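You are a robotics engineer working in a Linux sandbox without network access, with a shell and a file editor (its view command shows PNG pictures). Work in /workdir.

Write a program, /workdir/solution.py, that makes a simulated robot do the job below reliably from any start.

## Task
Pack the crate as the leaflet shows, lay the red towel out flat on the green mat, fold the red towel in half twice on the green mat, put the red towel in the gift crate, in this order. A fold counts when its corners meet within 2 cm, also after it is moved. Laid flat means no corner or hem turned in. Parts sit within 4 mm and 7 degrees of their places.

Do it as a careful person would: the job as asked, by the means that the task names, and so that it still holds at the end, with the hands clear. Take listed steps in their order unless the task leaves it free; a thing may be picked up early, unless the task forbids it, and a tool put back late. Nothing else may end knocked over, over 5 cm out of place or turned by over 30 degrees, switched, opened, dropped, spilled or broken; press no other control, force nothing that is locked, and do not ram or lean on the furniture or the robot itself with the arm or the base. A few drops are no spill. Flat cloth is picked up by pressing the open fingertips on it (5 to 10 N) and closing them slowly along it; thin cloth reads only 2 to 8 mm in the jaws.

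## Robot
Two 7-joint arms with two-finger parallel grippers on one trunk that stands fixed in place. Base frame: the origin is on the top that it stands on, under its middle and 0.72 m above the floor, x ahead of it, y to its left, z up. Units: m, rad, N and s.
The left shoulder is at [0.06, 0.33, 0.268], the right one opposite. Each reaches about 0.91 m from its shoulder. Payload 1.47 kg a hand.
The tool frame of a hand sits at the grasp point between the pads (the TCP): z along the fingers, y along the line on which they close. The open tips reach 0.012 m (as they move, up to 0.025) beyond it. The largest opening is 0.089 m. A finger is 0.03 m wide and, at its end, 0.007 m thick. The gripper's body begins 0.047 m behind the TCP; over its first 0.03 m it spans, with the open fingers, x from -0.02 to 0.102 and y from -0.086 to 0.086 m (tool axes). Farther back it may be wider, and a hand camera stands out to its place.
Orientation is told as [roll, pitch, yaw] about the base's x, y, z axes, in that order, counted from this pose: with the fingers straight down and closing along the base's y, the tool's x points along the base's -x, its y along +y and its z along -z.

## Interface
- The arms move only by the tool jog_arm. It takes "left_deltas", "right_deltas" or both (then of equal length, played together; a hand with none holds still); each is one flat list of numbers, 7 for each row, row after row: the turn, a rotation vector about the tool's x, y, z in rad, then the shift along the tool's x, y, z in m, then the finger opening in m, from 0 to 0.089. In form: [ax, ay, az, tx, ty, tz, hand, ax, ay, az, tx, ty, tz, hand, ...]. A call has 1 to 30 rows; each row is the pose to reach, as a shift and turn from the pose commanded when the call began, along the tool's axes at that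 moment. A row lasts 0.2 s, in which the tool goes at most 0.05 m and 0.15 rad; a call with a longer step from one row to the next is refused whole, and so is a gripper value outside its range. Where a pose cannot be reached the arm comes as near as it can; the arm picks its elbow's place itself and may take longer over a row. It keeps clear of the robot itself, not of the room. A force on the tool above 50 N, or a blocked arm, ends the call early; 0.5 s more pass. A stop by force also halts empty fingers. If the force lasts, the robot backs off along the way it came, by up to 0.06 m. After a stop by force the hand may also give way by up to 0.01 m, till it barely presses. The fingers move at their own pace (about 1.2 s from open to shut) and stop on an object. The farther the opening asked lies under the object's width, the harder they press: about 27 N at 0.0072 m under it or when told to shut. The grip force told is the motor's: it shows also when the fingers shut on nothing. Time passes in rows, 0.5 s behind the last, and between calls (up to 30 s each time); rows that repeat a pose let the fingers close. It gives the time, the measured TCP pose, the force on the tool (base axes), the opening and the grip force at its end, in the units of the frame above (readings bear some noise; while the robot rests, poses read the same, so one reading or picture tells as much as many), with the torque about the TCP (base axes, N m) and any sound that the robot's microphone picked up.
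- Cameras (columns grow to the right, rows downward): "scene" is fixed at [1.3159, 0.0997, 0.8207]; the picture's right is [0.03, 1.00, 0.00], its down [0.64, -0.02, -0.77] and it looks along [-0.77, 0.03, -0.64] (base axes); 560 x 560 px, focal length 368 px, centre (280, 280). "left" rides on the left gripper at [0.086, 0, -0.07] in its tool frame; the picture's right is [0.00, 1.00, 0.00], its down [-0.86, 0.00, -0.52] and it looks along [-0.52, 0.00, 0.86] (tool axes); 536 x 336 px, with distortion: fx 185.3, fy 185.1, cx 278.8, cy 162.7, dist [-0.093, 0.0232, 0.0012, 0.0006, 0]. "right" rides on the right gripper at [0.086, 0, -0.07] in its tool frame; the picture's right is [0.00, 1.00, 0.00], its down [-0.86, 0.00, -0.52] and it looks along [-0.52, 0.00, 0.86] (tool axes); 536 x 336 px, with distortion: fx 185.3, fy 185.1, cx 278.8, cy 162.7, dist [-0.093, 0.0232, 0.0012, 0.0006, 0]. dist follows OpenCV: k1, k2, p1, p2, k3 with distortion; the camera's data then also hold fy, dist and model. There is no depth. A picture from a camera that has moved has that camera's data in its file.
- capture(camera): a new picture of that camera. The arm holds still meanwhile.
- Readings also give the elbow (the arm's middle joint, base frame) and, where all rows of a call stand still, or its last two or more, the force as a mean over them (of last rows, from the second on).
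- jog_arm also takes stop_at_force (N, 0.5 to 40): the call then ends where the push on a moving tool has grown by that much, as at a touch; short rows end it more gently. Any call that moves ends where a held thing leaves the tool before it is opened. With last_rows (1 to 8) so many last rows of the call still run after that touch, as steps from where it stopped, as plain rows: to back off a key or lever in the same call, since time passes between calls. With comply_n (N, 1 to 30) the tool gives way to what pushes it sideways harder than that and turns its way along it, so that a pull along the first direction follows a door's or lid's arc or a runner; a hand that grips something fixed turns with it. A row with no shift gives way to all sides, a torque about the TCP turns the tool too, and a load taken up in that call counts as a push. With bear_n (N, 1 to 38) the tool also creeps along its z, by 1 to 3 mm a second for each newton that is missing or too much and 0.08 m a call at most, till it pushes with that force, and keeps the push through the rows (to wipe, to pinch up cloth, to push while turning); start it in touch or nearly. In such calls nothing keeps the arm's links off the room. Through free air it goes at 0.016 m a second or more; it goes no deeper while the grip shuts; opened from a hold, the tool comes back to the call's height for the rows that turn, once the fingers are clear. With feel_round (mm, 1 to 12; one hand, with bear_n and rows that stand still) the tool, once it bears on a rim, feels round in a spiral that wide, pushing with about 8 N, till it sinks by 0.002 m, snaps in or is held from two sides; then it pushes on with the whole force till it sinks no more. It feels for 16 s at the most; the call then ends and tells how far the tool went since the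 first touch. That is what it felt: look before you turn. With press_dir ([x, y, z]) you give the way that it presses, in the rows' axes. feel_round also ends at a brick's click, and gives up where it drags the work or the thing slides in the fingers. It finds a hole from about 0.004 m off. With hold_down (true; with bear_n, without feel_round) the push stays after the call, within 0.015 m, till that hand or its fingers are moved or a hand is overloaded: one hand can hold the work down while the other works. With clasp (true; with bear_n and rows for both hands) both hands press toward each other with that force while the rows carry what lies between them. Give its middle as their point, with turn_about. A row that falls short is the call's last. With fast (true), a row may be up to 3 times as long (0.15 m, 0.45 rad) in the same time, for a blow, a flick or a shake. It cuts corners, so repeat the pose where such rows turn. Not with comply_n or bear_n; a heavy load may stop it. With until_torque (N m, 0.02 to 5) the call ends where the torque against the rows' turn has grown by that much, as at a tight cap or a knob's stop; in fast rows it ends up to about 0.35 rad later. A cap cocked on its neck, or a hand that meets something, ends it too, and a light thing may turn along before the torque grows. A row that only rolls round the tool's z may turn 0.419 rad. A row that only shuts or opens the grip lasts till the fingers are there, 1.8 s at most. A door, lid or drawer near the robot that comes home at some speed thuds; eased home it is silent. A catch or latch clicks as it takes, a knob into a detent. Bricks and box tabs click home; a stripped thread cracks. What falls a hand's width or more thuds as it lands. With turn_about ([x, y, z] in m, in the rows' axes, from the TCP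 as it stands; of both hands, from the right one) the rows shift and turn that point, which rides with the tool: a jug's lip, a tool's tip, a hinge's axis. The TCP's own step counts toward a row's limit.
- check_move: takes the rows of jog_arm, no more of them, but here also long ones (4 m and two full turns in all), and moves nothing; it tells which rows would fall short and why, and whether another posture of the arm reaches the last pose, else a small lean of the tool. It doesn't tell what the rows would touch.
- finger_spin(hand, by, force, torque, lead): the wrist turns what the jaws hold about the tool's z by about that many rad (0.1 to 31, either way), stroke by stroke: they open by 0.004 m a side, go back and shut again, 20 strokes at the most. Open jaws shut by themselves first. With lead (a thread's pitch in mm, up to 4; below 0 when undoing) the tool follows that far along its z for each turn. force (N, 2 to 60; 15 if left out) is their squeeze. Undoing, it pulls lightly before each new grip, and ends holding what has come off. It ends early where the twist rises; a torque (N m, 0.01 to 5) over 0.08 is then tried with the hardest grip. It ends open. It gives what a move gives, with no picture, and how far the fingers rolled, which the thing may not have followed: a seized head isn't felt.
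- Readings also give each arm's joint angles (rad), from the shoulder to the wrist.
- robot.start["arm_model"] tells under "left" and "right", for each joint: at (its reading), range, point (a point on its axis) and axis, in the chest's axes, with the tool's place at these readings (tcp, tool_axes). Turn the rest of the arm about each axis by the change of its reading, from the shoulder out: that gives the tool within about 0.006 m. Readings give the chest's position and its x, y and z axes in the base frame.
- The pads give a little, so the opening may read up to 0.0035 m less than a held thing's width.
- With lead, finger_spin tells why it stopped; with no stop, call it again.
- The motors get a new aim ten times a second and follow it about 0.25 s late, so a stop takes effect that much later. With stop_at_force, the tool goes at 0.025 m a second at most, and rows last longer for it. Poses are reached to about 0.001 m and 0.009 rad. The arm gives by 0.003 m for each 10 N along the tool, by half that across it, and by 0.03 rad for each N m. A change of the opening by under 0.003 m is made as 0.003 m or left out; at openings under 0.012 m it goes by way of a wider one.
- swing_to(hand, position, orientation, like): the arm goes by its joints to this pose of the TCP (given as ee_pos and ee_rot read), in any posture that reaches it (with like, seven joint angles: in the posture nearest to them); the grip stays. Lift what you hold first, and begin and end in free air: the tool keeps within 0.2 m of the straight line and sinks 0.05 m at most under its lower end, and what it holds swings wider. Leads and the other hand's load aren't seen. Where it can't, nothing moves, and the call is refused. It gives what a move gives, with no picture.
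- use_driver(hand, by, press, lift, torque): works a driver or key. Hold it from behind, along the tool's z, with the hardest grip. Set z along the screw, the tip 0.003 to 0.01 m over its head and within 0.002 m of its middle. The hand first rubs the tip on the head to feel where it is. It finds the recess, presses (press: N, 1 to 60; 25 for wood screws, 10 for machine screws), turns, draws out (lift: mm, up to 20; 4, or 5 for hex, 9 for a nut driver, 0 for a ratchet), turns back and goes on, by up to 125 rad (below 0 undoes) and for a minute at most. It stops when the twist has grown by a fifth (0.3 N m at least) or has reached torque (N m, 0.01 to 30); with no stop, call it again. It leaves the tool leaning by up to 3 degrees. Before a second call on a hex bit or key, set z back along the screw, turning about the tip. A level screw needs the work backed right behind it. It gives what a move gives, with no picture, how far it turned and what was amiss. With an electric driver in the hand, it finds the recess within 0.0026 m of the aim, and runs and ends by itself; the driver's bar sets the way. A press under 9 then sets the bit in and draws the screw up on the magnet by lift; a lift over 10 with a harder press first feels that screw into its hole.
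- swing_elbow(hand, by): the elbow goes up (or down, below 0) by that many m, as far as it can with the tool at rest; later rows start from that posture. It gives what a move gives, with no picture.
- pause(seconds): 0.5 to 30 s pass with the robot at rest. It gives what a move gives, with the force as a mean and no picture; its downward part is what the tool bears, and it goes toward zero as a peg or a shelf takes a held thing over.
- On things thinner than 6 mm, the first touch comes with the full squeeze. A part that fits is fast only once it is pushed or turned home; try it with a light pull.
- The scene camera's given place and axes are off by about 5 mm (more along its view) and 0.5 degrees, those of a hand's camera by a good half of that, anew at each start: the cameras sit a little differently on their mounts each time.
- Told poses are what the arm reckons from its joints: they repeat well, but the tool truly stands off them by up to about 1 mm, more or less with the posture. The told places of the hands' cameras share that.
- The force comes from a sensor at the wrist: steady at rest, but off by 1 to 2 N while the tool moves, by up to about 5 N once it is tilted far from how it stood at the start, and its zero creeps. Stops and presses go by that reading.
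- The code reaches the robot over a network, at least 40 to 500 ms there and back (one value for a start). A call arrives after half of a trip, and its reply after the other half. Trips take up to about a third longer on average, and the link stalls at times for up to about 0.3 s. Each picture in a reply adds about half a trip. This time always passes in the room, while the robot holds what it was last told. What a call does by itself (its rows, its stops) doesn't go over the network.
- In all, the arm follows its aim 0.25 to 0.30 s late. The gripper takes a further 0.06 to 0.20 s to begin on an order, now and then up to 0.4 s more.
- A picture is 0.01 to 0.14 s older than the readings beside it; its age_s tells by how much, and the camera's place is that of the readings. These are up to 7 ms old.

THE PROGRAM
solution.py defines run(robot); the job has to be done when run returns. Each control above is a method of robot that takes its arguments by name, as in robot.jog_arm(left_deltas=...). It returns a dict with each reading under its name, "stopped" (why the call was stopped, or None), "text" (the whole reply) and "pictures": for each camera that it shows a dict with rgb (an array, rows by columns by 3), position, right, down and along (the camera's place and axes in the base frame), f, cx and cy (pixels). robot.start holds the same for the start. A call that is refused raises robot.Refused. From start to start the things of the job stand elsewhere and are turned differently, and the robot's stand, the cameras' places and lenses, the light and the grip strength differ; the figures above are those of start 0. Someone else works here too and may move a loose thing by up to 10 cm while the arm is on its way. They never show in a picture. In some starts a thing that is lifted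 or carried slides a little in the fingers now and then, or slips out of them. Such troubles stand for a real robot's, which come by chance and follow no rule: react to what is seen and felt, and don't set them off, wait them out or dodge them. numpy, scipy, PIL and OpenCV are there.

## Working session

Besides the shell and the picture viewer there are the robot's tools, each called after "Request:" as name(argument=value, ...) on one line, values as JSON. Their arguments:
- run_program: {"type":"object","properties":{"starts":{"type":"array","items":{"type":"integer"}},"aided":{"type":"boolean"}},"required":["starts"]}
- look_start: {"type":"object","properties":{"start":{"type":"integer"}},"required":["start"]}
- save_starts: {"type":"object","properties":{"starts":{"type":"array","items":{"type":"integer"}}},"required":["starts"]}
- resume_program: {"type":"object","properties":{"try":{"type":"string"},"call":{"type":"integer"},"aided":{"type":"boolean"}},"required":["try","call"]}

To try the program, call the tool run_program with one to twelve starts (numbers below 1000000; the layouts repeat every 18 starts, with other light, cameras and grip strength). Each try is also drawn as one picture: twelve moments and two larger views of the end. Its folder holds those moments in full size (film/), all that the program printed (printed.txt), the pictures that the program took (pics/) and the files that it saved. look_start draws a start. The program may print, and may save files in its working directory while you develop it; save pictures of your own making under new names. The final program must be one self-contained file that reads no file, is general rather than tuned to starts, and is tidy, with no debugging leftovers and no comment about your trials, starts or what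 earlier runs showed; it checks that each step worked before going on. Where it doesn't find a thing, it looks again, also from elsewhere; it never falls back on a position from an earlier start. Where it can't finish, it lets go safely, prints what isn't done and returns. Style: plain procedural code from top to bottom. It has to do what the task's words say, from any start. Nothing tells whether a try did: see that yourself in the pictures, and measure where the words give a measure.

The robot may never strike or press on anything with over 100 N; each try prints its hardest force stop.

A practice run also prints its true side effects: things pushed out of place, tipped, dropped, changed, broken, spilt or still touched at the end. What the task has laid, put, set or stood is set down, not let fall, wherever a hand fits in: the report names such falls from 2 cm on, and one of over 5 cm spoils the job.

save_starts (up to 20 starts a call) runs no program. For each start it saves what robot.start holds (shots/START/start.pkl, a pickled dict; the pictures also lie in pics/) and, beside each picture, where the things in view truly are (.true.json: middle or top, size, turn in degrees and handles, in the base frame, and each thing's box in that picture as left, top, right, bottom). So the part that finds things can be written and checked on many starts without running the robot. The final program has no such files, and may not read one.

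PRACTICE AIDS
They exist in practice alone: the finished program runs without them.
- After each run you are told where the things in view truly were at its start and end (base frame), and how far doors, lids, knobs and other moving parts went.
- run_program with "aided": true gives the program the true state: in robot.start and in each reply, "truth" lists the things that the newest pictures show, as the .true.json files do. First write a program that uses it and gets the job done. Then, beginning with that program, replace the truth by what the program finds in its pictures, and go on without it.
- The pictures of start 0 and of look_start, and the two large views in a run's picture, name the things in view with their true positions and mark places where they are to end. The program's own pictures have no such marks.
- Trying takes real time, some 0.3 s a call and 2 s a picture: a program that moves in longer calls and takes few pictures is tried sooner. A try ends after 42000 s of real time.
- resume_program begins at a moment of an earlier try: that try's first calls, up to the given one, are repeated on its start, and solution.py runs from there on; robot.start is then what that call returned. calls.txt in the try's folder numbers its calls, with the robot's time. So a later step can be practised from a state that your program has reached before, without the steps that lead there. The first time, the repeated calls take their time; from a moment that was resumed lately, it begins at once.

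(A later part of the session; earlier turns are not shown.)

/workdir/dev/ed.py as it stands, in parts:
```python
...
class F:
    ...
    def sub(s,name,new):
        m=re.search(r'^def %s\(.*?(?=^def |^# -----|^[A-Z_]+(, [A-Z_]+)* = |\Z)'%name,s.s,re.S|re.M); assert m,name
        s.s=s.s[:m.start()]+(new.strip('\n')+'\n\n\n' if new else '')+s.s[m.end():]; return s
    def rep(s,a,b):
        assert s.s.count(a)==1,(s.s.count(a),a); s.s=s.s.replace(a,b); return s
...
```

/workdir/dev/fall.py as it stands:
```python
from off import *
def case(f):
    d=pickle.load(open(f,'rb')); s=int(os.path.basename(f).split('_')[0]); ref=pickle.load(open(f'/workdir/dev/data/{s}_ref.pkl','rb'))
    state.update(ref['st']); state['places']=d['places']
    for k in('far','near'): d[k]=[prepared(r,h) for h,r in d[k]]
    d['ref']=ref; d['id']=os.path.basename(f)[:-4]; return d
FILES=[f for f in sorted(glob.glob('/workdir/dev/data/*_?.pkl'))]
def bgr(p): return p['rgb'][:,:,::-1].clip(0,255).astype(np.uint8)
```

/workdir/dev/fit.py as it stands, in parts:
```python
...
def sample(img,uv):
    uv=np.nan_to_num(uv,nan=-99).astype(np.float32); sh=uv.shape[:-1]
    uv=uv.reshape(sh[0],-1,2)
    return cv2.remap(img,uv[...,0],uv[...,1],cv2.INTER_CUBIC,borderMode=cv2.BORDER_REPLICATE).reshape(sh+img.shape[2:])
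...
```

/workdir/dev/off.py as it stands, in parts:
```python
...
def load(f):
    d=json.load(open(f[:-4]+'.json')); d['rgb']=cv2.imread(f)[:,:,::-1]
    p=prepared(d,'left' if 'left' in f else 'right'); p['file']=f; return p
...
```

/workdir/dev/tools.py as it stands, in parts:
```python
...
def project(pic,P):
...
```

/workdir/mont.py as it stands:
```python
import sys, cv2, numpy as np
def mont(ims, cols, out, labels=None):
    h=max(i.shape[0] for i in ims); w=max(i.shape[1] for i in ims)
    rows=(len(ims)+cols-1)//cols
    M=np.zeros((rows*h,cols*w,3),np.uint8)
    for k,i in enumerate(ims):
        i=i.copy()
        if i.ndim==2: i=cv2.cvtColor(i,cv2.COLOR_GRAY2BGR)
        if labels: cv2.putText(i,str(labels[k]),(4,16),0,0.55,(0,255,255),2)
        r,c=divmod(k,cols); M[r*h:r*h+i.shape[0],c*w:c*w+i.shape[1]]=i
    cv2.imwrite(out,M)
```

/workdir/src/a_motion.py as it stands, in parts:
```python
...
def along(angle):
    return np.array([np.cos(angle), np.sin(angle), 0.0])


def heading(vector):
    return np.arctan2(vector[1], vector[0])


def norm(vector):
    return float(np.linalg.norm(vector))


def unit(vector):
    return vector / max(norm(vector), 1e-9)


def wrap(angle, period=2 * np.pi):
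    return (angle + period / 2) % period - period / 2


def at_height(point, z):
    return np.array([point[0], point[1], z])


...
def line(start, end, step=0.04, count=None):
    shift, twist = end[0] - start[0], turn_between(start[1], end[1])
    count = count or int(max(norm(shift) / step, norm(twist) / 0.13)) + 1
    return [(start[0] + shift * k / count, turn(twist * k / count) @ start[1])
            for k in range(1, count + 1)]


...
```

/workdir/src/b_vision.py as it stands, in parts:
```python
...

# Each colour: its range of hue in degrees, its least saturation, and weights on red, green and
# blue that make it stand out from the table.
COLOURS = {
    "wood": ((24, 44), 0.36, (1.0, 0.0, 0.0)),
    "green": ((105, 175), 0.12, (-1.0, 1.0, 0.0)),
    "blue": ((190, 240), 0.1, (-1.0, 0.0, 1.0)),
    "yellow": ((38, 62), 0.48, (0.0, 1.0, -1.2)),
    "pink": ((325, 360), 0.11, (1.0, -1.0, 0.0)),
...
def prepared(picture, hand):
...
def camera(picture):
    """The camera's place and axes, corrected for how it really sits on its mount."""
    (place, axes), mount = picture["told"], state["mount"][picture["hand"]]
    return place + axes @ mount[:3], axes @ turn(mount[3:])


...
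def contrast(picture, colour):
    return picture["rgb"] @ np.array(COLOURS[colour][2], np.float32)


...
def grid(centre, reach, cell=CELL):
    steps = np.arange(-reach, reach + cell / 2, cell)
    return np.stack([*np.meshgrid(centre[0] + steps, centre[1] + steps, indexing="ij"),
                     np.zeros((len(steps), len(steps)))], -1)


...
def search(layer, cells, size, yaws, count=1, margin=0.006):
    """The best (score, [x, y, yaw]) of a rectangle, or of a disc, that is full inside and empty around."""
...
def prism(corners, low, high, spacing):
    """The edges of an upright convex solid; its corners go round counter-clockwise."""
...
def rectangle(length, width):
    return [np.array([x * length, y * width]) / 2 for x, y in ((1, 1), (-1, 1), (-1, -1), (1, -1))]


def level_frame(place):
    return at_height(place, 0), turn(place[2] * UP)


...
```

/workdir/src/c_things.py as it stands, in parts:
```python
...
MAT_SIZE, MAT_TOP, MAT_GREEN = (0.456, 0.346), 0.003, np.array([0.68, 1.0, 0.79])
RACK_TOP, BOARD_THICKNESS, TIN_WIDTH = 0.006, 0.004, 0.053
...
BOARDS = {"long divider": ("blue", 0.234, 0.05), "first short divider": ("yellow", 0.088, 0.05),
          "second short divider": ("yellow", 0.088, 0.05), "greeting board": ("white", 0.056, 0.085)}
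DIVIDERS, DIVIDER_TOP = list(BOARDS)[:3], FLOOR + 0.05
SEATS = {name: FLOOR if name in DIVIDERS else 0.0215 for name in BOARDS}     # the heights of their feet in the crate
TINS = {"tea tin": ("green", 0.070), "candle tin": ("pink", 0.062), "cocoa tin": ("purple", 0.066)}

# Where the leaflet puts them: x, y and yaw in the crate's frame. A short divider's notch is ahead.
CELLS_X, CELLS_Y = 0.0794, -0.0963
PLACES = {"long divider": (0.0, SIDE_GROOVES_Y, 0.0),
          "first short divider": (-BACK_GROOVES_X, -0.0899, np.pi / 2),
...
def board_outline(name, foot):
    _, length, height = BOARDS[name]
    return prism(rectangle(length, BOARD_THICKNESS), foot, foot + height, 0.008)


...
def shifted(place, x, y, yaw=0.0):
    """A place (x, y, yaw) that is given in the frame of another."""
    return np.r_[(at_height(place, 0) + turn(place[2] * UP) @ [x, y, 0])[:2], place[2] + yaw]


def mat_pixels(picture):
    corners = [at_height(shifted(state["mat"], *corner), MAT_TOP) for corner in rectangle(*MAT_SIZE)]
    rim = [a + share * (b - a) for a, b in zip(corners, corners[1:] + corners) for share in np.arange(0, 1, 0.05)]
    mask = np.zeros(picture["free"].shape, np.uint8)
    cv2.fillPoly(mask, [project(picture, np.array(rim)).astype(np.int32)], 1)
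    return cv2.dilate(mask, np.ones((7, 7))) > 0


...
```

View /workdir/v.png

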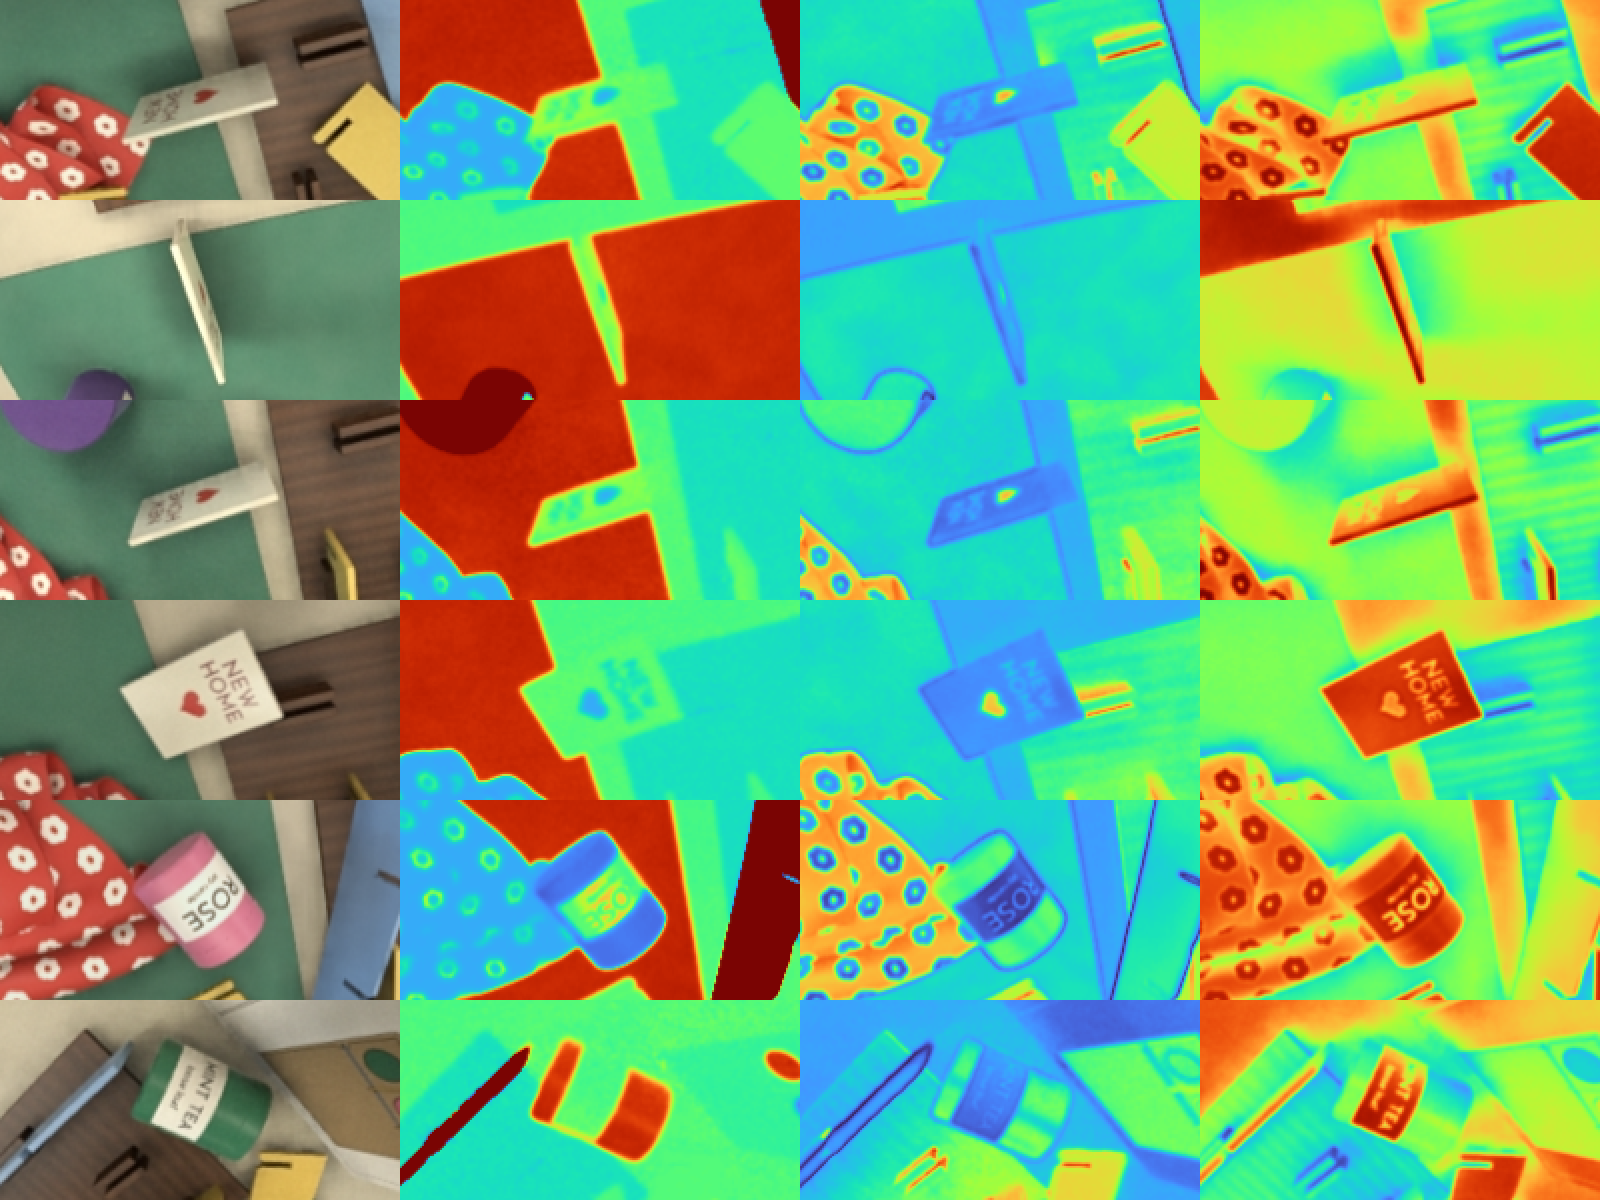

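```bash
cd /workdir; cat > dev/loc.py <<'E'
from fall import *
import dev.h as H
code='''
COLOURS.update(white=((25,120),(0.0,0.32),(0,0,.7)),pink=((315,351),(0.11,1),(1,-1,0)))
for k,(a,b,c) in list(COLOURS.items()):
    if not isinstance(b,tuple): COLOURS[k]=(a,(b,1.01),c)
def coloured(picture, colour):
    (low, high), (least, most), _ = COLOURS[colour]
    hue, saturation, value = np.moveaxis(picture["hsv"], -1, 0)
    return ((hue - low) % 360 < high - low) & (saturation > least) & (saturation <= most) & (value > 0.18)

def colour_of(name): return {**BOARDS, **TINS}[name][0]
def height_of(name): return {**BOARDS, **TINS}[name][-1]

def rough_outline(name):
    corners = rectangle(BOARDS[name][1], BOARD_THICKNESS) if name in BOARDS else [0.0272 * along(k * np.pi / 6) for k in range(12)]
    return prism(corners, -height_of(name) / 2, height_of(name) / 2, 0.018)

def telltale(picture, name):
    if name == "tea tin":
        green = coloured(picture, "green")
        tint = picture["rgb"] / (picture["rgb"][..., 1:2] + 1)
        on_mat = mat_pixels(picture) & green
        if on_mat.any():
            green &= ~on_mat | (np.linalg.norm(cv2.blur(tint,(3,3)) - np.median(tint[on_mat], 0), axis=-1) > 0.07)
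        return green
    if name != "greeting board":
        return coloured(picture, colour_of(name))
    hue, saturation, value = np.moveaxis(picture["hsv"], -1, 0)
    labels = ndimage.label(((hue + 15) % 360 < 27) & (saturation > 0.35) & (value > 0.35))[0]
    return cv2.dilate((np.bincount(labels.ravel()) < 400)[labels].astype(np.uint8), np.ones((5, 5))) > 0

def likeness(pictures, layers, name, middles, axes, gap):
    outline = rough_outline(name)
    outline[:, 1] = gap * (outline[:, 2] + outline[:, 3]) * [1, 1 if name in TINS else min(1,0.0015/gap), 1]
    points, outward, face, other = np.einsum("nij,skj->knsi", axes, outline, optimize=True)
    points, total, count = points + middles[:, None], 0.0, 0.0
    for picture, layer in zip(pictures, layers):
        sight = camera(picture)[0] - points
        inner, outer = (sample(layer, project(picture, points + side * outward)) for side in (-1, 1))
        weight = (((sight * face).sum(-1) > 0) != ((sight * other).sum(-1) > 0)) * inner[..., 4] * outer[..., 4]
        step = np.tanh(np.linalg.norm(inner[..., :3] - outer[..., :3], axis=-1) / 30)
        total += (weight * inner[..., 3] * step * (1 - (0.2 if name in ("tea tin", "greeting board") else 0.8) * outer[..., 3])).sum(1)
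        count += weight.sum(1)
    return total / (count + 0.2 * len(outline))

def spot_pose(pictures, name, around):
    chance = state["chance"]
    voxels = np.concatenate([grid(around, 0.3, 0.006) + z * UP for z in np.arange(0.006, 0.06, 0.008)])
    hits, views = np.moveaxis(sum(sample(np.dstack([telltale(p, name) & p["free"], p["free"]]), project(p, voxels)) for p in pictures), -1, 0)
    odds = (hits / (views + 0.5)).ravel().astype(float) ** 6
    layers = [np.dstack([p["rgb"], coloured(p, colour_of(name)), p["free"]]) for p in pictures]
    middles = chance.choice(voxels.reshape(-1, 3), 6000, p=odds / odds.sum())
    axes = Rotation.random(len(middles), chance).as_matrix()
    for gap in np.geomspace(0.008, 0.0015, 16):
        scores = likeness(pictures, layers, name, middles, axes, gap)
        best = np.argsort(-scores)[:int(16000*gap)]
        found = scores[best[0]], middles[best[0]], axes[best[0]]
        parents = np.resize(best, 900)
        jitter = gap * chance.normal(size=(2, 900, 3)) * chance.random((900,1)) * (np.arange(900) >= len(best))[:, None]
        middles = middles[parents] + jitter[0]
        axes = axes[parents] @ Rotation.from_rotvec(jitter[1] * ([50,12,12] if "long" in name else 50)).as_matrix()
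    return found

def marks(name):
    if name in TINS:
        return np.array([TIN_WIDTH / 2 * along(k / 3) + z * UP for k in range(19) for z in (-0.012, -0.018)])
    xs, zs = (((-0.039, 0.039), (0.006, 0.012, 0.018)) if "long" in name else ((0.034,), (-0.006, -0.012, -0.018)) if "short" in name
              else (np.arange(-0.016, 0.017, 0.002), np.arange(0.016, 0.034, 0.002)))
    return np.array([(x, 0, z) for x in xs for z in zs])

def right_way_round(pictures, name, middle, axes):
    ways = [axes * signs for signs in ([1, 1, 1], [-1, -1, 1], [1, -1, -1], [-1, 1, -1])]
    v=[sum(sample(contrast(p, colour_of(name)), project(p, middle + marks(name) @ way.T)).mean() for p in pictures)/len(pictures) for way in ways]
    return ways[int(np.argmin(v))], np.sort(v)
'''
exec(code,H.__dict__); globals().update(H.__dict__) if 0 else None
def mask_other(d):
    if 'short' not in d['name']: return
    for t in d['all']:
        if t['name']=='short divider' and t['centre']!=d['truth'][0]:
            for p in d['near']:
                c=project(p,np.array(t['centre'])+np.array([[x,y,z] for x in(-.035,.035) for y in(-.035,.035) for z in(-.02,.025)])); m=np.zeros(p['free'].shape,np.uint8); cv2.fillConvexPoly(m,cv2.convexHull(c.astype(np.int32)),1); p['free']&=m==0
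if __name__=='__main__':
    state['chance']=np.random.default_rng(int(sys.argv[1])); tiles=[]
    for f in FILES:
        if len(sys.argv)>2 and not re.search(sys.argv[2],f): continue
        d=case(f); n=d['name']; t0=time.time(); mask_other(d)
        s,m,A=H.spot_pose(d['near'],n,d['spot']); A,v=H.right_way_round(d['near'],n,m,A)
        print(d['id'],n[:12],'%.2f'%s,np.round((m-d['truth'][0])*1e3,1),'tilt %.0f/%d'%(np.degrees(np.arccos(A[2,2])),d['truth'][2]),'yaw %.0f/%d'%(np.degrees(heading(A[:,0])),d['truth'][1]),np.round(v),'%.1fs'%(time.time()-t0),flush=True)
E
cd dev; python loc.py 0
```

```text
120_0 long divider 0.82 [-0.9  0.1 -2. ] tilt 65/67 yaw -132/-132 [ 8.  8. 41. 41.] 1.0s
120_1 first short  0.68 [-0.3 -0.1 -2.5] tilt 67/71 yaw 21/-158 [30. 79. 82. 83.] 0.5s
120_2 second short 0.71 [ 0.2  2.  -1.8] tilt 94/91 yaw 68/-113 [35. 75. 76. 76.] 0.5s
120_3 tea tin 0.56 [ 1.3  0.3 -1.8] tilt 84/89 yaw 31/-140 [17. 17. 29. 30.] 0.9s
120_4 candle tin 0.25 [-0.9 -1.1 -5. ] tilt 92/89 yaw 79/-103 [33. 33. 60. 60.] 0.8s
120_5 cocoa tin 0.55 [-2.4 -0.3 -0.8] tilt 6/0 yaw -117/-92 [25. 25. 33. 33.] 0.9s
120_6 greeting boa 0.57 [ 193.  -207.8   19.2] tilt 119/92 yaw -178/-42 [64. 64. 66. 66.] 0.7s
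121_0 long divider 0.67 [-0.1  1.  -2. ] tilt 179/0 yaw -137/-137 [ 8.  8. 16. 16.] 1.0s
121_1 first short  0.51 [ 0.   1.9 -4.5] tilt 5/0 yaw 47/-135 [29. 54. 59. 71.] 0.5s
121_4 candle tin 0.18 [-2.   0.3 -4.1] tilt 6/0 yaw 141/-129 [63. 64. 71. 71.] 0.7s
121_5 cocoa tin 0.53 [-0.5  1.5 -0.9] tilt 5/0 yaw -166/-88 [30. 30. 39. 39.] 0.8s
121_6 greeting boa 0.81 [-0.5 -0.6 -0.2] tilt 91/90 yaw 152/50 [ 91.  91. 109. 109.] 0.6s
122_1 first short  0.31 [-2.   0.1 -8.3] tilt 5/0 yaw 23/-157 [41. 58. 62. 71.] 0.5s
122_2 second short 0.37 [-112.5 -144.4   48.3] tilt 114/87 yaw 17/-157 [-5.  2.  3. 19.] 0.5s
122_4 candle tin 0.39 [  5.3 -13.2   0.2] tilt 31/0 yaw 50/-179 [34. 34. 37. 38.] 0.7s
123_0 long divider 0.69 [ 0.1 -0.2 -2.1] tilt 13/13 yaw -137/-137 [11. 11. 18. 18.] 0.9s
123_2 second short 0.50 [ 2.2  1.4 -3.6] tilt 75/90 yaw 63/-117 [50. 80. 82. 82.] 0.6s
123_3 tea tin 0.49 [ 0.5  1.5 -3.5] tilt 89/89 yaw 61/-112 [34. 34. 35. 35.] 0.9s
123_4 candle tin 0.41 [-0.5 -1.7 -2.3] tilt 81/89 yaw -15/156 [29. 29. 56. 56.] 0.7s
123_5 cocoa tin 0.59 [-0.  -0.5 -0.7] tilt 87/89 yaw 69/35 [27. 28. 38. 38.] 0.8s
123_6 greeting boa 0.68 [-0.5 -0.2  1.6] tilt 179/0 yaw -46/135 [75. 75. 90. 90.] 0.6s
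124_0 long divider 0.77 [-0.8  1.3 -0.8] tilt 84/84 yaw -122/-122 [ 9.  9. 42. 42.] 1.0s
124_1 first short  0.54 [-1.1 -0.4 -0.3] tilt 98/94 yaw 30/-150 [25. 72. 75. 75.] 0.6s
124_2 second short 0.67 [-0.4 -0.1 -0.3] tilt 75/83 yaw 39/-139 [24. 75. 77. 79.] 0.6s
124_4 candle tin 0.19 [ 3.1 -4.4  1.8] tilt 10/0 yaw -113/94 [52. 52. 60. 60.] 0.7s
124_5 cocoa tin 0.60 [ 0.4  1.2 -0.1] tilt 42/43 yaw 8/62 [22. 23. 33. 34.] 0.8s
124_6 greeting boa 0.84 [-1.2  1.   2.4] tilt 76/76 yaw 57/58 [111. 111. 126. 126.] 0.6s
125_0 long divider 0.82 [ 0.5 -0.3 -1.8] tilt 41/41 yaw 33/-147 [17. 17. 41. 41.] 1.0s
125_2 second short 0.70 [ 0.6 -0.8 -0.4] tilt 95/92 yaw -108/73 [27. 64. 74. 74.] 0.5s
125_3 tea tin 0.46 [-0.6  1.4 -1.4] tilt 89/90 yaw -135/68 [ 4.  5. 28. 28.] 0.9s
125_4 candle tin 0.35 [ 3.  -4.8 -2.4] tilt 18/0 yaw -153/-144 [52. 53. 65. 65.] 0.7s
125_5 cocoa tin 0.48 [-1.8  2.9 -0.3] tilt 8/0 yaw -158/113 [24. 24. 37. 37.] 0.8s
125_6 greeting boa 0.80 [ 0.6 -0.8  0.4] tilt 92/90 yaw -42/49 [78. 78. 96. 96.] 0.6s
```

```bash
cd /workdir; for s in 121 122 124; do grep -B7 "skip tea" runs/113_start$s/log.txt | cut -c1-260; echo; done;  grep -B5 "skip second" runs/113_start121/log.txt | cut -c1-260; ls runs/113_start122/pics | head -50 | tr '\n' ' '
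```

```text
# greeting board [0.5271 0.1654 2.3357] 0.74
39 check_move every row is in reach
40 jog_a t=81.4 (3) l n=14 p=[0.6616, 0.0649, 0.1403] r=[0.004, 0.002, 2.725] F=[-0.5, -0.2, -0.3] T=[0.03, -0.08, 0.0] w=0.0889 g=0.1 q=[0.17, 0.77, 0.38, 1.23, -0.28, 1.19, 0.14]  
41 capture {'camera': 'left'}
# tea tin [0.6611 0.059 ] 0.84 2.73 0.0 [([0.661, 0.059, 0.035], -73.0, 0, 0.0)]
42 jog_a t=83.7 (2) l n=1 p=[0.6615, 0.0596, 0.1065] r=[0.002, 0.004, 2.725] F=[-0.2, -0.1, 0.2] T=[0.01, -0.04, -0.01] w=0.0749 g=0.0 q=[0.18, 0.81, 0.37, 1.26, -0.29, 1.12, 0.16]  
43 jog_a t=86.0 (2) l n=9 p=[0.6615, 0.0589, 0.0869] r=[0.004, 0.002, 2.725] F=[-0.5, -0.4, 0.6] T=[0.05, -0.07, 0.0] w=0.0749 g=0.4 q=[0.18, 0.83, 0.36, 1.28, -0.3, 1.08, 0.16] {'stop_at_force': 3.0} ["stopped in row 7 (left hand): the force on the tool chang
# skip tea tin the fingers met something at the tea tin

94 capture {'camera': 'left'}
95 jog_a t=172.3 (2) l n=12 p=[0.3894, 0.1402, 0.1597] r=[-0.001, -0.001, 0.417] F=[0.1, 0.0, 0.1] T=[-0.01, 0.01, 0.01] w=0.0889 g=0.0 q=[0.35, -0.21, 0.17, 2.47, 0.05, 0.88, -2.24]  
96 capture {'camera': 'left'}
97 check_move every row is in reach
98 jog_a t=177.6 (4) l n=19 p=[0.6081, 0.2607, 0.1403] r=[0.0, -0.002, 2.494] F=[0.0, -0.3, 0.2] T=[0.04, 0.0, 0.0] w=0.0889 g=0.0 q=[0.1, 0.36, 0.02, 1.83, -0.01, 0.95, -0.52]  
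99 capture {'camera': 'left'}
# tea tin [0.5954 0.2713] 0.29 2.49 0.0 [([0.607, 0.26, 0.035], 34.0, 0, 0.0)]
# skip tea tin the tea tin is not where it was

177 jog_a t=377.3 (3) l n=12 p=[0.324, 0.2169, 0.1598] r=[0.002, 0.004, -1.346] F=[0.2, 0.4, 0.5] T=[-0.07, 0.04, 0.0] w=0.0888 g=0.0 q=[-0.09, -0.63, 0.49, 2.74, 0.34, 1.0, 1.92]  
178 swing t=378.9 (1) l n=0 p=[0.3238, 0.2166, 0.1599] r=[0.002, 0.003, -1.349] F=[0.4, 0.1, 0.3] T=[-0.02, 0.06, 0.0] w=0.0888 g=0.1 q=[0.07, -0.59, 0.34, 2.75, 0.22, 0.97, 2.02] {'by': 0.3} ['left hand out of reach, approached as far as the arm can: row 1']
179 capture {'camera': 'left'}
180 check_move every row is in reach
181 jog_a t=385.5 (5) l n=21 p=[0.6867, 0.0465, 0.1412] r=[0.002, -0.002, 2.717] F=[0.0, 0.0, -0.1] T=[-0.01, 0.01, -0.01] w=0.0888 g=0.0 q=[0.25, 0.92, 0.35, 0.95, -0.28, 1.31, 0.12]  
182 capture {'camera': 'left'}
# tea tin [0.6844 0.0542] 0.1 2.72 0.0 [([0.622, 0.017, 0.035], 80.0, 0, 0.0)]
# skip tea tin the tea tin is not where it was

162 jog_a t=302.4 (1) l n=2 p=[0.4712, 0.0671, 0.1009] r=[-0.003, 0.002, -2.346] F=[0.1, -0.1, 0.3] T=[0.02, 0.02, 0.0] w=0.0248 g=0.1 q=[0.4, 0.24, 0.18, 2.14, -0.06, 0.77, 1.41]  
163 capture {'camera': 'left'}
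# second short divider [0.4715 0.0679 0.7873] 0.74
164 jog_a t=304.1 (1) l n=1 p=[0.4717, 0.0679, 0.0858] r=[-0.003, 0.0, -2.355] F=[-0.1, -0.1, 0.0] T=[0.02, -0.02, 0.0] w=0.0248 g=0.1 q=[0.4, 0.27, 0.17, 2.15, -0.07, 0.73, 1.41]  
165 jog_a t=305.7 (2) l n=7 p=[0.472, 0.0674, 0.081] r=[0.001, 0.002, -2.354] F=[-0.1, 0.2, 0.8] T=[-0.03, -0.03, 0.0] w=0.0248 g=0.1 q=[0.4, 0.28, 0.17, 2.16, -0.07, 0.71, 1.41] {'stop_at_force': 4.0} ["stopped in row 4 (left hand): the force on the tool chan
# skip second short divider the fingers met something at the second short divider
000_left.json 000_left.png 000_right.json 000_right.png 000_scene.json 000_scene.png 003_right.json 003_right.png 007_left.json 007_left.png 009_left.json 009_left.png 013_left.json 013_left.png 017_left.json 017_left.png 021_left.json 021_left.png 026_left.json 026_left.png 031_left.json 031_left.png 035_left.json 035_left.png 040_left.json 040_left.png 044_left.json 044_left.png 049_left.json 049_left.png 052_left.json 052_left.png 060_left.json 060_left.png 063_left.json 063_left.png 068_left.json 068_left.png 070_left.json 070_left.png 078_left.json 078_left.png 080_left.json 080_left.png 083_left.json 083_left.png 084_scene.json 084_scene.png 086_left.json 086_left.png 
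```

```bash
cd /workdir; ls shots | tr '\n' ' '; cat > dev/x.py <<'E'
from off import *
tiles=[]
for s in range(18):
    d=pickle.load(open(f'/workdir/shots/{s}/start.pkl','rb'))['pictures']['scene']; d['dist']=[0]*5
    p=prepared(d,'left')
    c,u,v=(MAT,U,V) if s!=7 else (np.array([.665,.055,.003]),np.array([0,1.,0]),np.array([1.,0,0]))
    a,b=np.meshgrid(np.arange(0.3,-0.75,-0.004),np.arange(0.3,-0.45,-0.004)); P=c+a[...,None]*u+b[...,None]*v
    im=sample(p['rgb'],project(p,P))[:,:,::-1].astype(np.uint8).copy()
    px=lambda u,v:(int((0.3-u)/.004),int((0.3-v)/.004))
    cv2.line(im,px(-.217,-.15),px(.017,-.15),(255,0,0),1); cv2.putText(im,str(s),(3,15),0,.5,(0,0,0)); tiles.append(im)
cv2.imwrite('/workdir/v.png',np.vstack([np.hstack(tiles[i:i+6]) for i in(0,6,12)]))
E
cd dev; python x.py
```

```text
0 1 10 12 13 14 15 16 17 2 3 4 5 6 7 8 9 Traceback (most recent call last):
  File "/workdir/dev/x.py", line 4, in <module>
    d=pickle.load(open(f'/workdir/shots/{s}/start.pkl','rb'))['pictures']['scene']; d['dist']=[0]*5
                  ~~~~^^^^^^^^^^^^^^^^^^^^^^^^^^^^^^^^^^^^^^
FileNotFoundError: [Errno 2] No such file or directory: '/workdir/shots/11/start.pkl'
```

View /workdir/v.png

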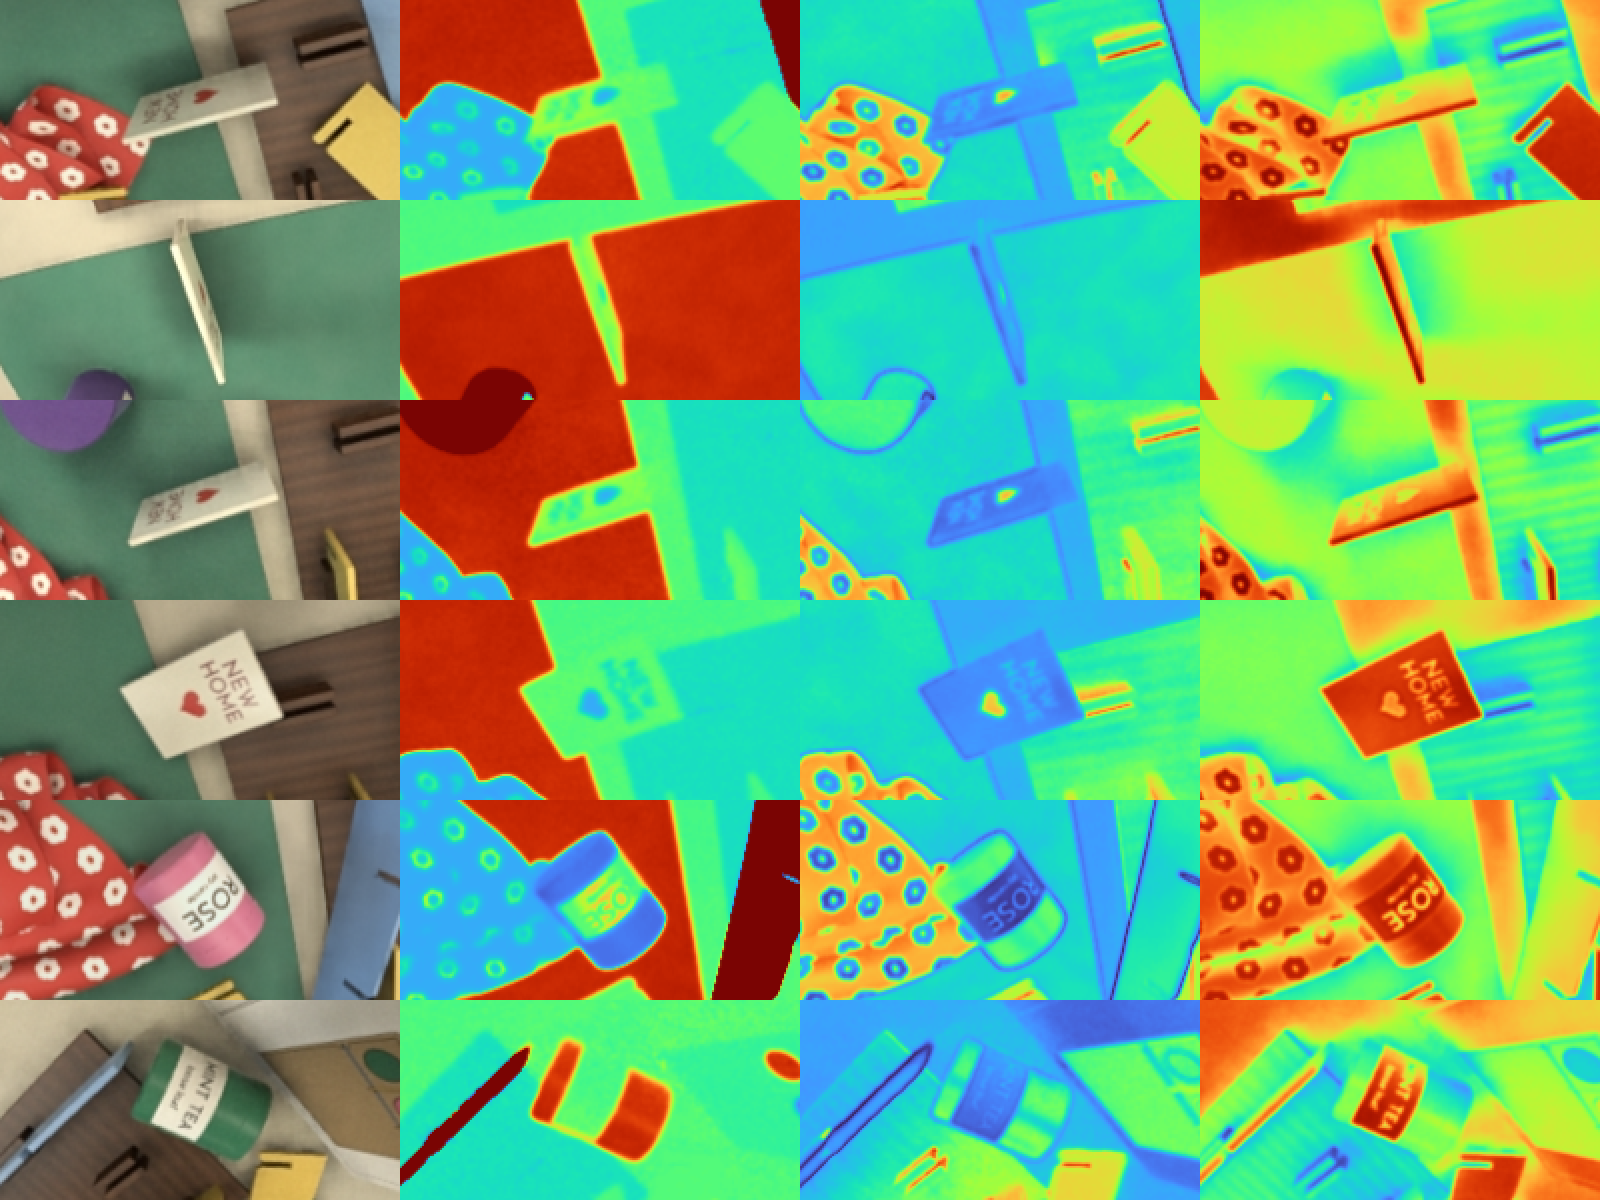

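```bash
cd /workdir/dev; sed -i 's/for s in range(18):/for s in [*range(11),0,*range(12,18)]:/' x.py; python x.py
```

```text
(no output)
```

View /workdir/v.png

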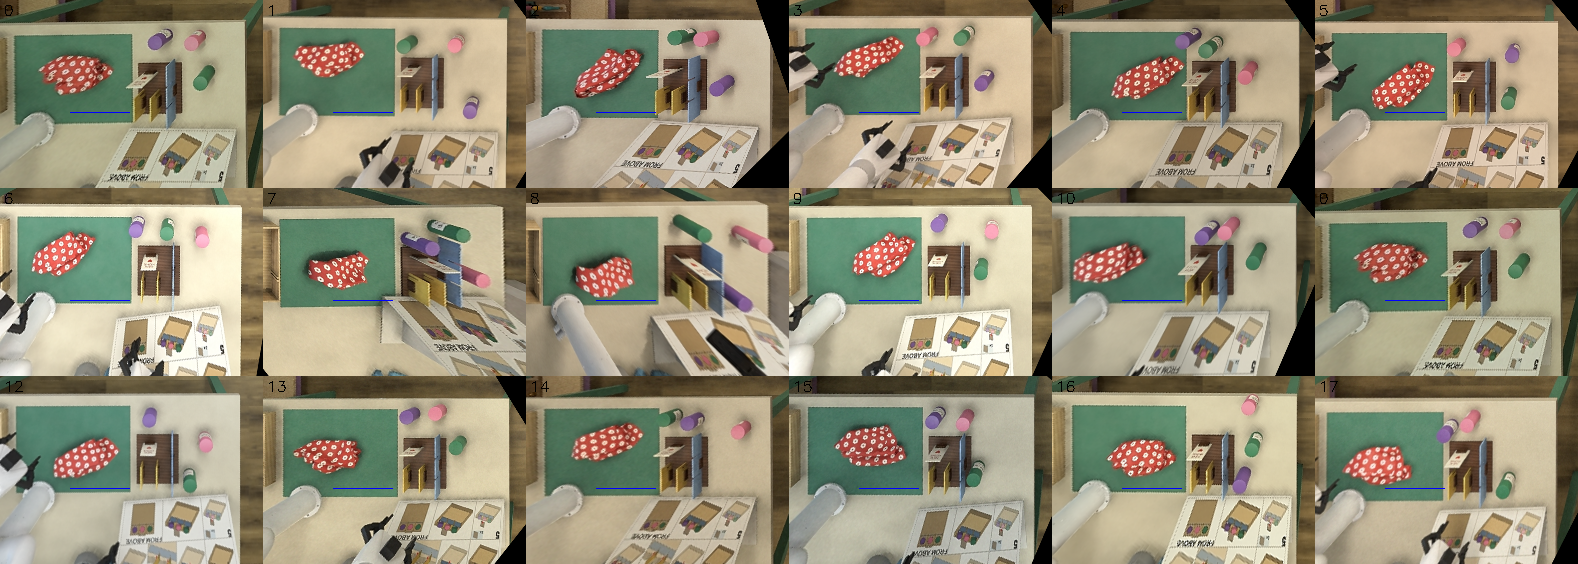

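```bash
cd /workdir; mkdir -p bak/113; cp src/*.py bak/113/; cat dev/ed.py; cat > /tmp/e1.py <<'E'
import sys; sys.path.insert(0,'dev'); from ed import F
with F('b_vision.py') as f:
    f.rep('''# Each colour: its range of hue in degrees, its least saturation, and weights on red, green and
# blue that make it stand out from the table.''','''# Each colour: its range of hue in degrees and of saturation, and weights on red, green and blue
# that make it stand out from the table.''')
    a=f.s.index('    "wood": ((24'); b=f.s.index('}',a)
    f.s=f.s[:a]+'''    "wood": ((24, 44), (0.36, 1.0), (1.0, 0.0, 0.0)),
    "green": ((100, 175), (0.12, 1.0), (-1.0, 1.0, 0.0)),
    "blue": ((190, 240), (0.1, 1.0), (-1.0, 0.0, 1.0)),
    "yellow": ((38, 66), (0.48, 1.0), (0.0, 1.0, -1.2)),
    "pink": ((320, 364), (0.11, 0.6), (1.0, -1.0, 0.0)),
    "purple": ((240, 310), (0.1, 1.0), (0.0, -1.0, 1.0)),
    "white": ((25, 120), (0.0, 0.32), (0.0, 0.0, 0.7)),
    "red": ((342, 376), (0.45, 1.0), (1.0, -1.0, 0.0)),
    "heart": ((345, 372), (0.35, 1.0), (1.0, -1.0, 0.0)),
'''+f.s[b:]
    f.sub('coloured','''def coloured(picture, colour):
    (low, high), (least, most), _ = COLOURS[colour]
    hue, saturation, value = np.moveaxis(picture["hsv"], -1, 0)
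    return ((hue - low) % 360 < high - low) & (saturation > least) & (saturation <= most) & (value > 0.18)
''')
with F('c_things.py') as f:
    f.rep('''"cocoa tin": ("purple", 0.066)}
''','''"cocoa tin": ("purple", 0.066)}
PART_COLOURS = {name: data[0] for name, data in (BOARDS | TINS).items()}
SIZES = ({name: np.array([length, BOARD_THICKNESS, height]) for name, (_, length, height) in BOARDS.items()}
         | {name: np.array([TIN_WIDTH, TIN_WIDTH, height]) for name, (_, height) in TINS.items()})
''')
    f.sub('mat_pixels','''def pixels_of(picture, outline, place):
    """The part of a picture that an upright convex solid covers."""
    origin, axes = level_frame(place)
    corners = cv2.convexHull(project(picture, origin + outline[:, 0] @ axes.T).astype(np.int32))
    mask = cv2.fillConvexPoly(np.zeros(picture["free"].shape, np.uint8), corners, 1)
    return cv2.dilate(mask, np.ones((7, 7))) > 0


def mat_pixels(picture):
    corners = [at_height(shifted(state["mat"], *corner), MAT_TOP) for corner in rectangle(*MAT_SIZE)]
    rim = [a + share * (b - a) for a, b in zip(corners, corners[1:] + corners) for share in np.arange(0, 1, 0.05)]
    mask = np.zeros(picture["free"].shape, np.uint8)
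    cv2.fillPoly(mask, [project(picture, np.array(rim)).astype(np.int32)], 1)
    return cv2.dilate(mask, np.ones((7, 7))) > 0
''')
    f.s+='''

# ---------------------------------------------------------------- finding a part that may lie any way

def telltale(picture, name):
    """The pixels that give a part away: its colour where that is not the mat's, or the greeting's heart."""
    if name == "greeting board":
        labels = ndimage.label(coloured(picture, "heart") & (picture["hsv"][..., 2] > 0.35))[0]
        return ndimage.maximum_filter((np.bincount(labels.ravel()) < 400)[labels], 5)
    pixels = coloured(picture, PART_COLOURS[name])
    mat = pixels & mat_pixels(picture)
    if name == "tea tin" and mat.any():
        tint = cv2.blur(picture["rgb"] / (picture["rgb"][..., 1:2] + 1), (3, 3))
        pixels &= ~mat | (np.linalg.norm(tint - np.median(tint[mat], 0), axis=-1) > 0.07)
    return ndimage.binary_opening(pixels, iterations=3 if name in TINS else 1)


def likeness(pictures, name, middles, axes, gap):
    """For each pose of a part: how much of its outline has its colour within and another one without."""
    length, width, height = SIZES[name]
    corners = rectangle(length, width) if name in BOARDS else [0.512 * width * along(k * np.pi / 6) for k in range(12)]
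    outline = prism(corners, -height / 2, height / 2, 0.018)
    outline[:, 1] = (outline[:, 2] + outline[:, 3]) * np.minimum(gap, 0.4 * SIZES[name])
    points, outward, face, other = np.einsum("nij,skj->knsi", axes, outline, optimize=True)
    points, rarity = points + middles[:, None], 0.2 if name in ("tea tin", "greeting board") else 0.8
    total, count = 0.0, 0.05 * len(outline) * len(pictures)
    for picture in pictures:
        layers = np.dstack([picture["rgb"], coloured(picture, PART_COLOURS[name]), picture["free"]])
        inner, outer = (sample(layers, project(picture, points + side * outward)) for side in (-1, 1))
        sight = camera(picture)[0] - points
        seen = (((sight * face).sum(-1) > 0) != ((sight * other).sum(-1) > 0)) * inner[..., 4] * outer[..., 4]
        step = np.tanh(np.linalg.norm(inner[..., :3] - outer[..., :3], axis=-1) / 30)
        total = total + (seen * step * inner[..., 3] * (1 - rarity * outer[..., 3])).sum(1)
        count = count + seen.sum(1)
    return total / count


def spot_pose(pictures, name, around, reach):
    """The score, middle and axes of a part: the best of many poses are kept and varied, ever more finely."""
    chance = state["chance"]
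    cells = np.concatenate([grid(around, reach, 0.006) + z * UP for z in np.arange(0.006, 0.06, 0.008)])
    seen = sum(sample(np.dstack([telltale(picture, name) & picture["free"], picture["free"]]), project(picture, cells))
               for picture in pictures)
    odds = (seen[..., 0] / (seen[..., 1] + 0.5)).ravel().astype(float) ** 6 + 1e-12
    middles = chance.choice(cells.reshape(-1, 3), 8000, p=odds / odds.sum())
    axes = Rotation.random(len(middles), chance).as_matrix()
    swing = np.minimum(50, 3 / SIZES[name][[2, 0, 0]])
    for gap in np.geomspace(0.008, 0.001, 30):
        scores = likeness(pictures, name, middles, axes, gap) * (abs(middles[:, 2] - 0.035) < 0.04)
        best = np.argsort(-scores)[:int(16000 * gap)]
        parents = np.resize(best, 900)
        change = gap * chance.normal(size=(2, 900, 3)) * chance.random((900, 1))
        change[:, :len(best)] = 0.0
        middles = middles[parents] + change[0]
        axes = axes[parents] @ Rotation.from_rotvec(swing * change[1]).as_matrix()
    return scores.max(), middles[0], axes[0]


def marks(name):
    """Points, from a part's middle, at which its colour is missing: its label, slots, notch or writing."""
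    if name in TINS:
        return np.array([at_height(TIN_WIDTH / 2 * along(k / 3), z) for k in range(19) for z in (-0.012, -0.018)])
    xs, zs = {"blue": ([-0.039, 0.039], [0.006, 0.012, 0.018]), "yellow": ([0.034], [-0.006, -0.012, -0.018]),
              "white": (np.arange(-0.016, 0.017, 0.002), np.arange(0.016, 0.034, 0.002))}[PART_COLOURS[name]]
    return np.array(list(product(xs, [0.0], zs)))


def right_way_round(pictures, name, middle, axes):
    """Of the axes that give the same outline, those that fit the part's marks. A tin's y is made level."""
    def colour_at_marks(way):
        return sum(sample(-contrast(picture, "heart") if name == "greeting board" else
                          contrast(picture, PART_COLOURS[name]), project(picture, middle + marks(name) @ way.T)).sum()
                   for picture in pictures)

    if name in TINS:
        level = unit(np.cross(axes[:, 2], UP))
        axes = np.array([np.cross(level, axes[:, 2]), level, axes[:, 2]]).T
    ways = [axes * signs for signs in ([1, 1, 1], [-1, -1, 1], [1, -1, -1], [-1, 1, -1])]
    return min((way for way in ways if way[2, 2] > -0.85), key=colour_at_marks)
'''
E
python /tmp/e1.py; cat > dev/loc.py <<'E'
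from fall import *
def mask_other(d):
    if 'short' not in d['name']: return
    for t in d['all']:
        if t['name']=='short divider' and t['centre']!=d['truth'][0]:
            for p in d['near']:
                if t['tilt']<5: p['free']&=~pixels_of(p,board_outline(d['name'],t['foot_top_z'][0]),np.r_[t['centre'][:2],rad(t['yaw'])]); continue
                c=project(p,np.array(t['centre'])+np.array([[x,y,z] for x in(-.035,.035) for y in(-.035,.035) for z in(0,)])); m=np.zeros(p['free'].shape,np.uint8); cv2.fillConvexPoly(m,cv2.convexHull(c.astype(np.int32)),1); p['free']&=m==0
if __name__=='__main__':
    state['chance']=np.random.default_rng(int(sys.argv[1])); tiles=[]
    for f in FILES:
        if len(sys.argv)>2 and not re.search(sys.argv[2],f): continue
        d=case(f); n=d['name']; t0=time.time(); mask_other(d)
        s,m,A=spot_pose(d['near'],n,d['spot'],0.3 if n in TINS else 0.15); A=right_way_round(d['near'],n,m,A)
        print(d['id'],n[:6],'%.2f'%s,np.round((m-d['truth'][0])*1e3,1),'tilt %.0f/%d'%(np.degrees(np.arccos(A[2,2])),d['truth'][2]),'dyaw %.0f'%(np.degrees(wrap(heading(A[:,0])-rad(d['truth'][1]),np.pi))) if n in BOARDS else '','%.1fs'%(time.time()-t0),flush=True)
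        p=d['near'][1]; im=bgr(p).copy(); c=project(p,m)
        for q in project(p,m+marks(n)@A.T)[::3 if n not in DIVIDERS else 1]: cv2.circle(im,tuple(np.round(q).astype(int).tolist()),0 if n not in DIVIDERS else 1,(255,0,0) if 'long' not in n else (0,0,255),-1)
        tiles.append(cv2.resize(cv2.getRectSubPix(im,(110,110),tuple(map(float,c))),None,fx=1.3,fy=1.3))
    cv2.imwrite('/workdir/v.png',np.vstack([np.hstack(tiles[i:i+11]) for i in(0,11,22)]))
E
cd dev; python loc.py 1
```

```text
"tiny editor for src/: replace whole functions or strings"
import re
class F:
    def __init__(s,p): s.p='/workdir/src/'+p; s.s=open(s.p).read()
    def sub(s,name,new):
        m=re.search(r'^def %s\(.*?(?=^def |^# -----|^[A-Z_]+(, [A-Z_]+)* = |\Z)'%name,s.s,re.S|re.M); assert m,name
        s.s=s.s[:m.start()]+(new.strip('\n')+'\n\n\n' if new else '')+s.s[m.end():]; return s
    def rep(s,a,b):
        assert s.s.count(a)==1,(s.s.count(a),a); s.s=s.s.replace(a,b); return s
    def __enter__(s): return s
    def __exit__(s,t,*a):
        if t is None: open(s.p,'w').write(s.s.rstrip('\n')+'\n')
120_0 long d 0.70 [-0.5  0.4 -2. ] tilt 67/67 dyaw 0 1.8s
120_1 first  0.53 [-0.7 -0.7 -2.4] tilt 67/71 dyaw -1 1.2s
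120_2 second 0.54 [-0.1  1.9 -0.8] tilt 97/91 dyaw 1 1.3s
120_3 tea ti 0.50 [ 1.7  0.5 -2.5] tilt 83/89  1.7s
120_4 candle 0.41 [ 0.5 -0.5 -2.2] tilt 87/89  1.5s
120_5 cocoa  0.49 [-1.6 -0.8 -1.3] tilt 3/0  1.7s
120_6 greeti 0.76 [-0.2 -0.2 -1.3] tilt 89/92 dyaw 6 1.3s
121_0 long d 0.56 [-0.5  0.7 -1.8] tilt 1/0 dyaw -0 2.0s
121_1 first  0.41 [ 1.6  0.7 -3. ] tilt 3/0 dyaw -0 1.4s
121_4 candle 0.44 [-2.8  1.1 -1.1] tilt 7/0  1.5s
121_5 cocoa  0.50 [-0.5  0.4 -1.3] tilt 2/0  1.8s
121_6 greeti 0.79 [-0.5 -0.5  0.4] tilt 91/90 dyaw 59 1.3s
122_1 first  0.27 [-1.3  1.1 -8.2] tilt 5/0 dyaw 0 1.2s
122_2 second 0.22 [25.5 36.6 -5.3] tilt 69/87 dyaw -82 1.2s
122_4 candle 0.41 [ 1.5 -0.5 -1.4] tilt 5/0  1.5s
123_0 long d 0.59 [ 0.4 -0.2 -1.9] tilt 13/13 dyaw -1 1.8s
123_2 second 0.40 [-0.8  2.5 -4.6] tilt 97/90 dyaw 1 1.3s
123_3 tea ti 0.47 [-0.9  0.1 -3.5] tilt 89/89  1.8s
123_4 candle 0.59 [-1. -0. -0.] tilt 89/89  1.7s
123_5 cocoa  0.49 [ 0.3 -1.  -2.8] tilt 85/89  1.8s
123_6 greeti 0.64 [-0.4 -0.2  1.1] tilt 1/0 dyaw -0 1.4s
124_0 long d 0.62 [-0.8  1.3 -0.8] tilt 84/84 dyaw 1 2.0s
124_1 first  0.45 [-0.7  0.9 -2.2] tilt 90/94 dyaw 0 1.4s
124_2 second 0.52 [-1.1 -0.2 -0.2] tilt 75/83 dyaw -2 1.3s
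124_4 candle 0.45 [ 0.9  1.  -0.7] tilt 2/0  1.7s
124_5 cocoa  0.47 [ 0.6  1.7 -2. ] tilt 40/43  1.9s
124_6 greeti 0.82 [-0.9  1.   2.8] tilt 75/76 dyaw -0 1.4s
125_0 long d 0.70 [ 0.1 -0.3 -2.3] tilt 41/41 dyaw -0 2.2s
125_2 second 0.57 [ 0.2 -1.  -1.8] tilt 91/92 dyaw -1 1.4s
125_3 tea ti 0.40 [-0.5  0.1 -3. ] tilt 89/90  1.8s
125_4 candle 0.50 [-1.1  1.1 -1.4] tilt 3/0  1.6s
125_5 cocoa  0.48 [ 1.4  1.7 -1.3] tilt 4/0  1.8s
125_6 greeti 0.74 [ 0.8 -0.6  1.2] tilt 88/90 dyaw -74 1.4s
```

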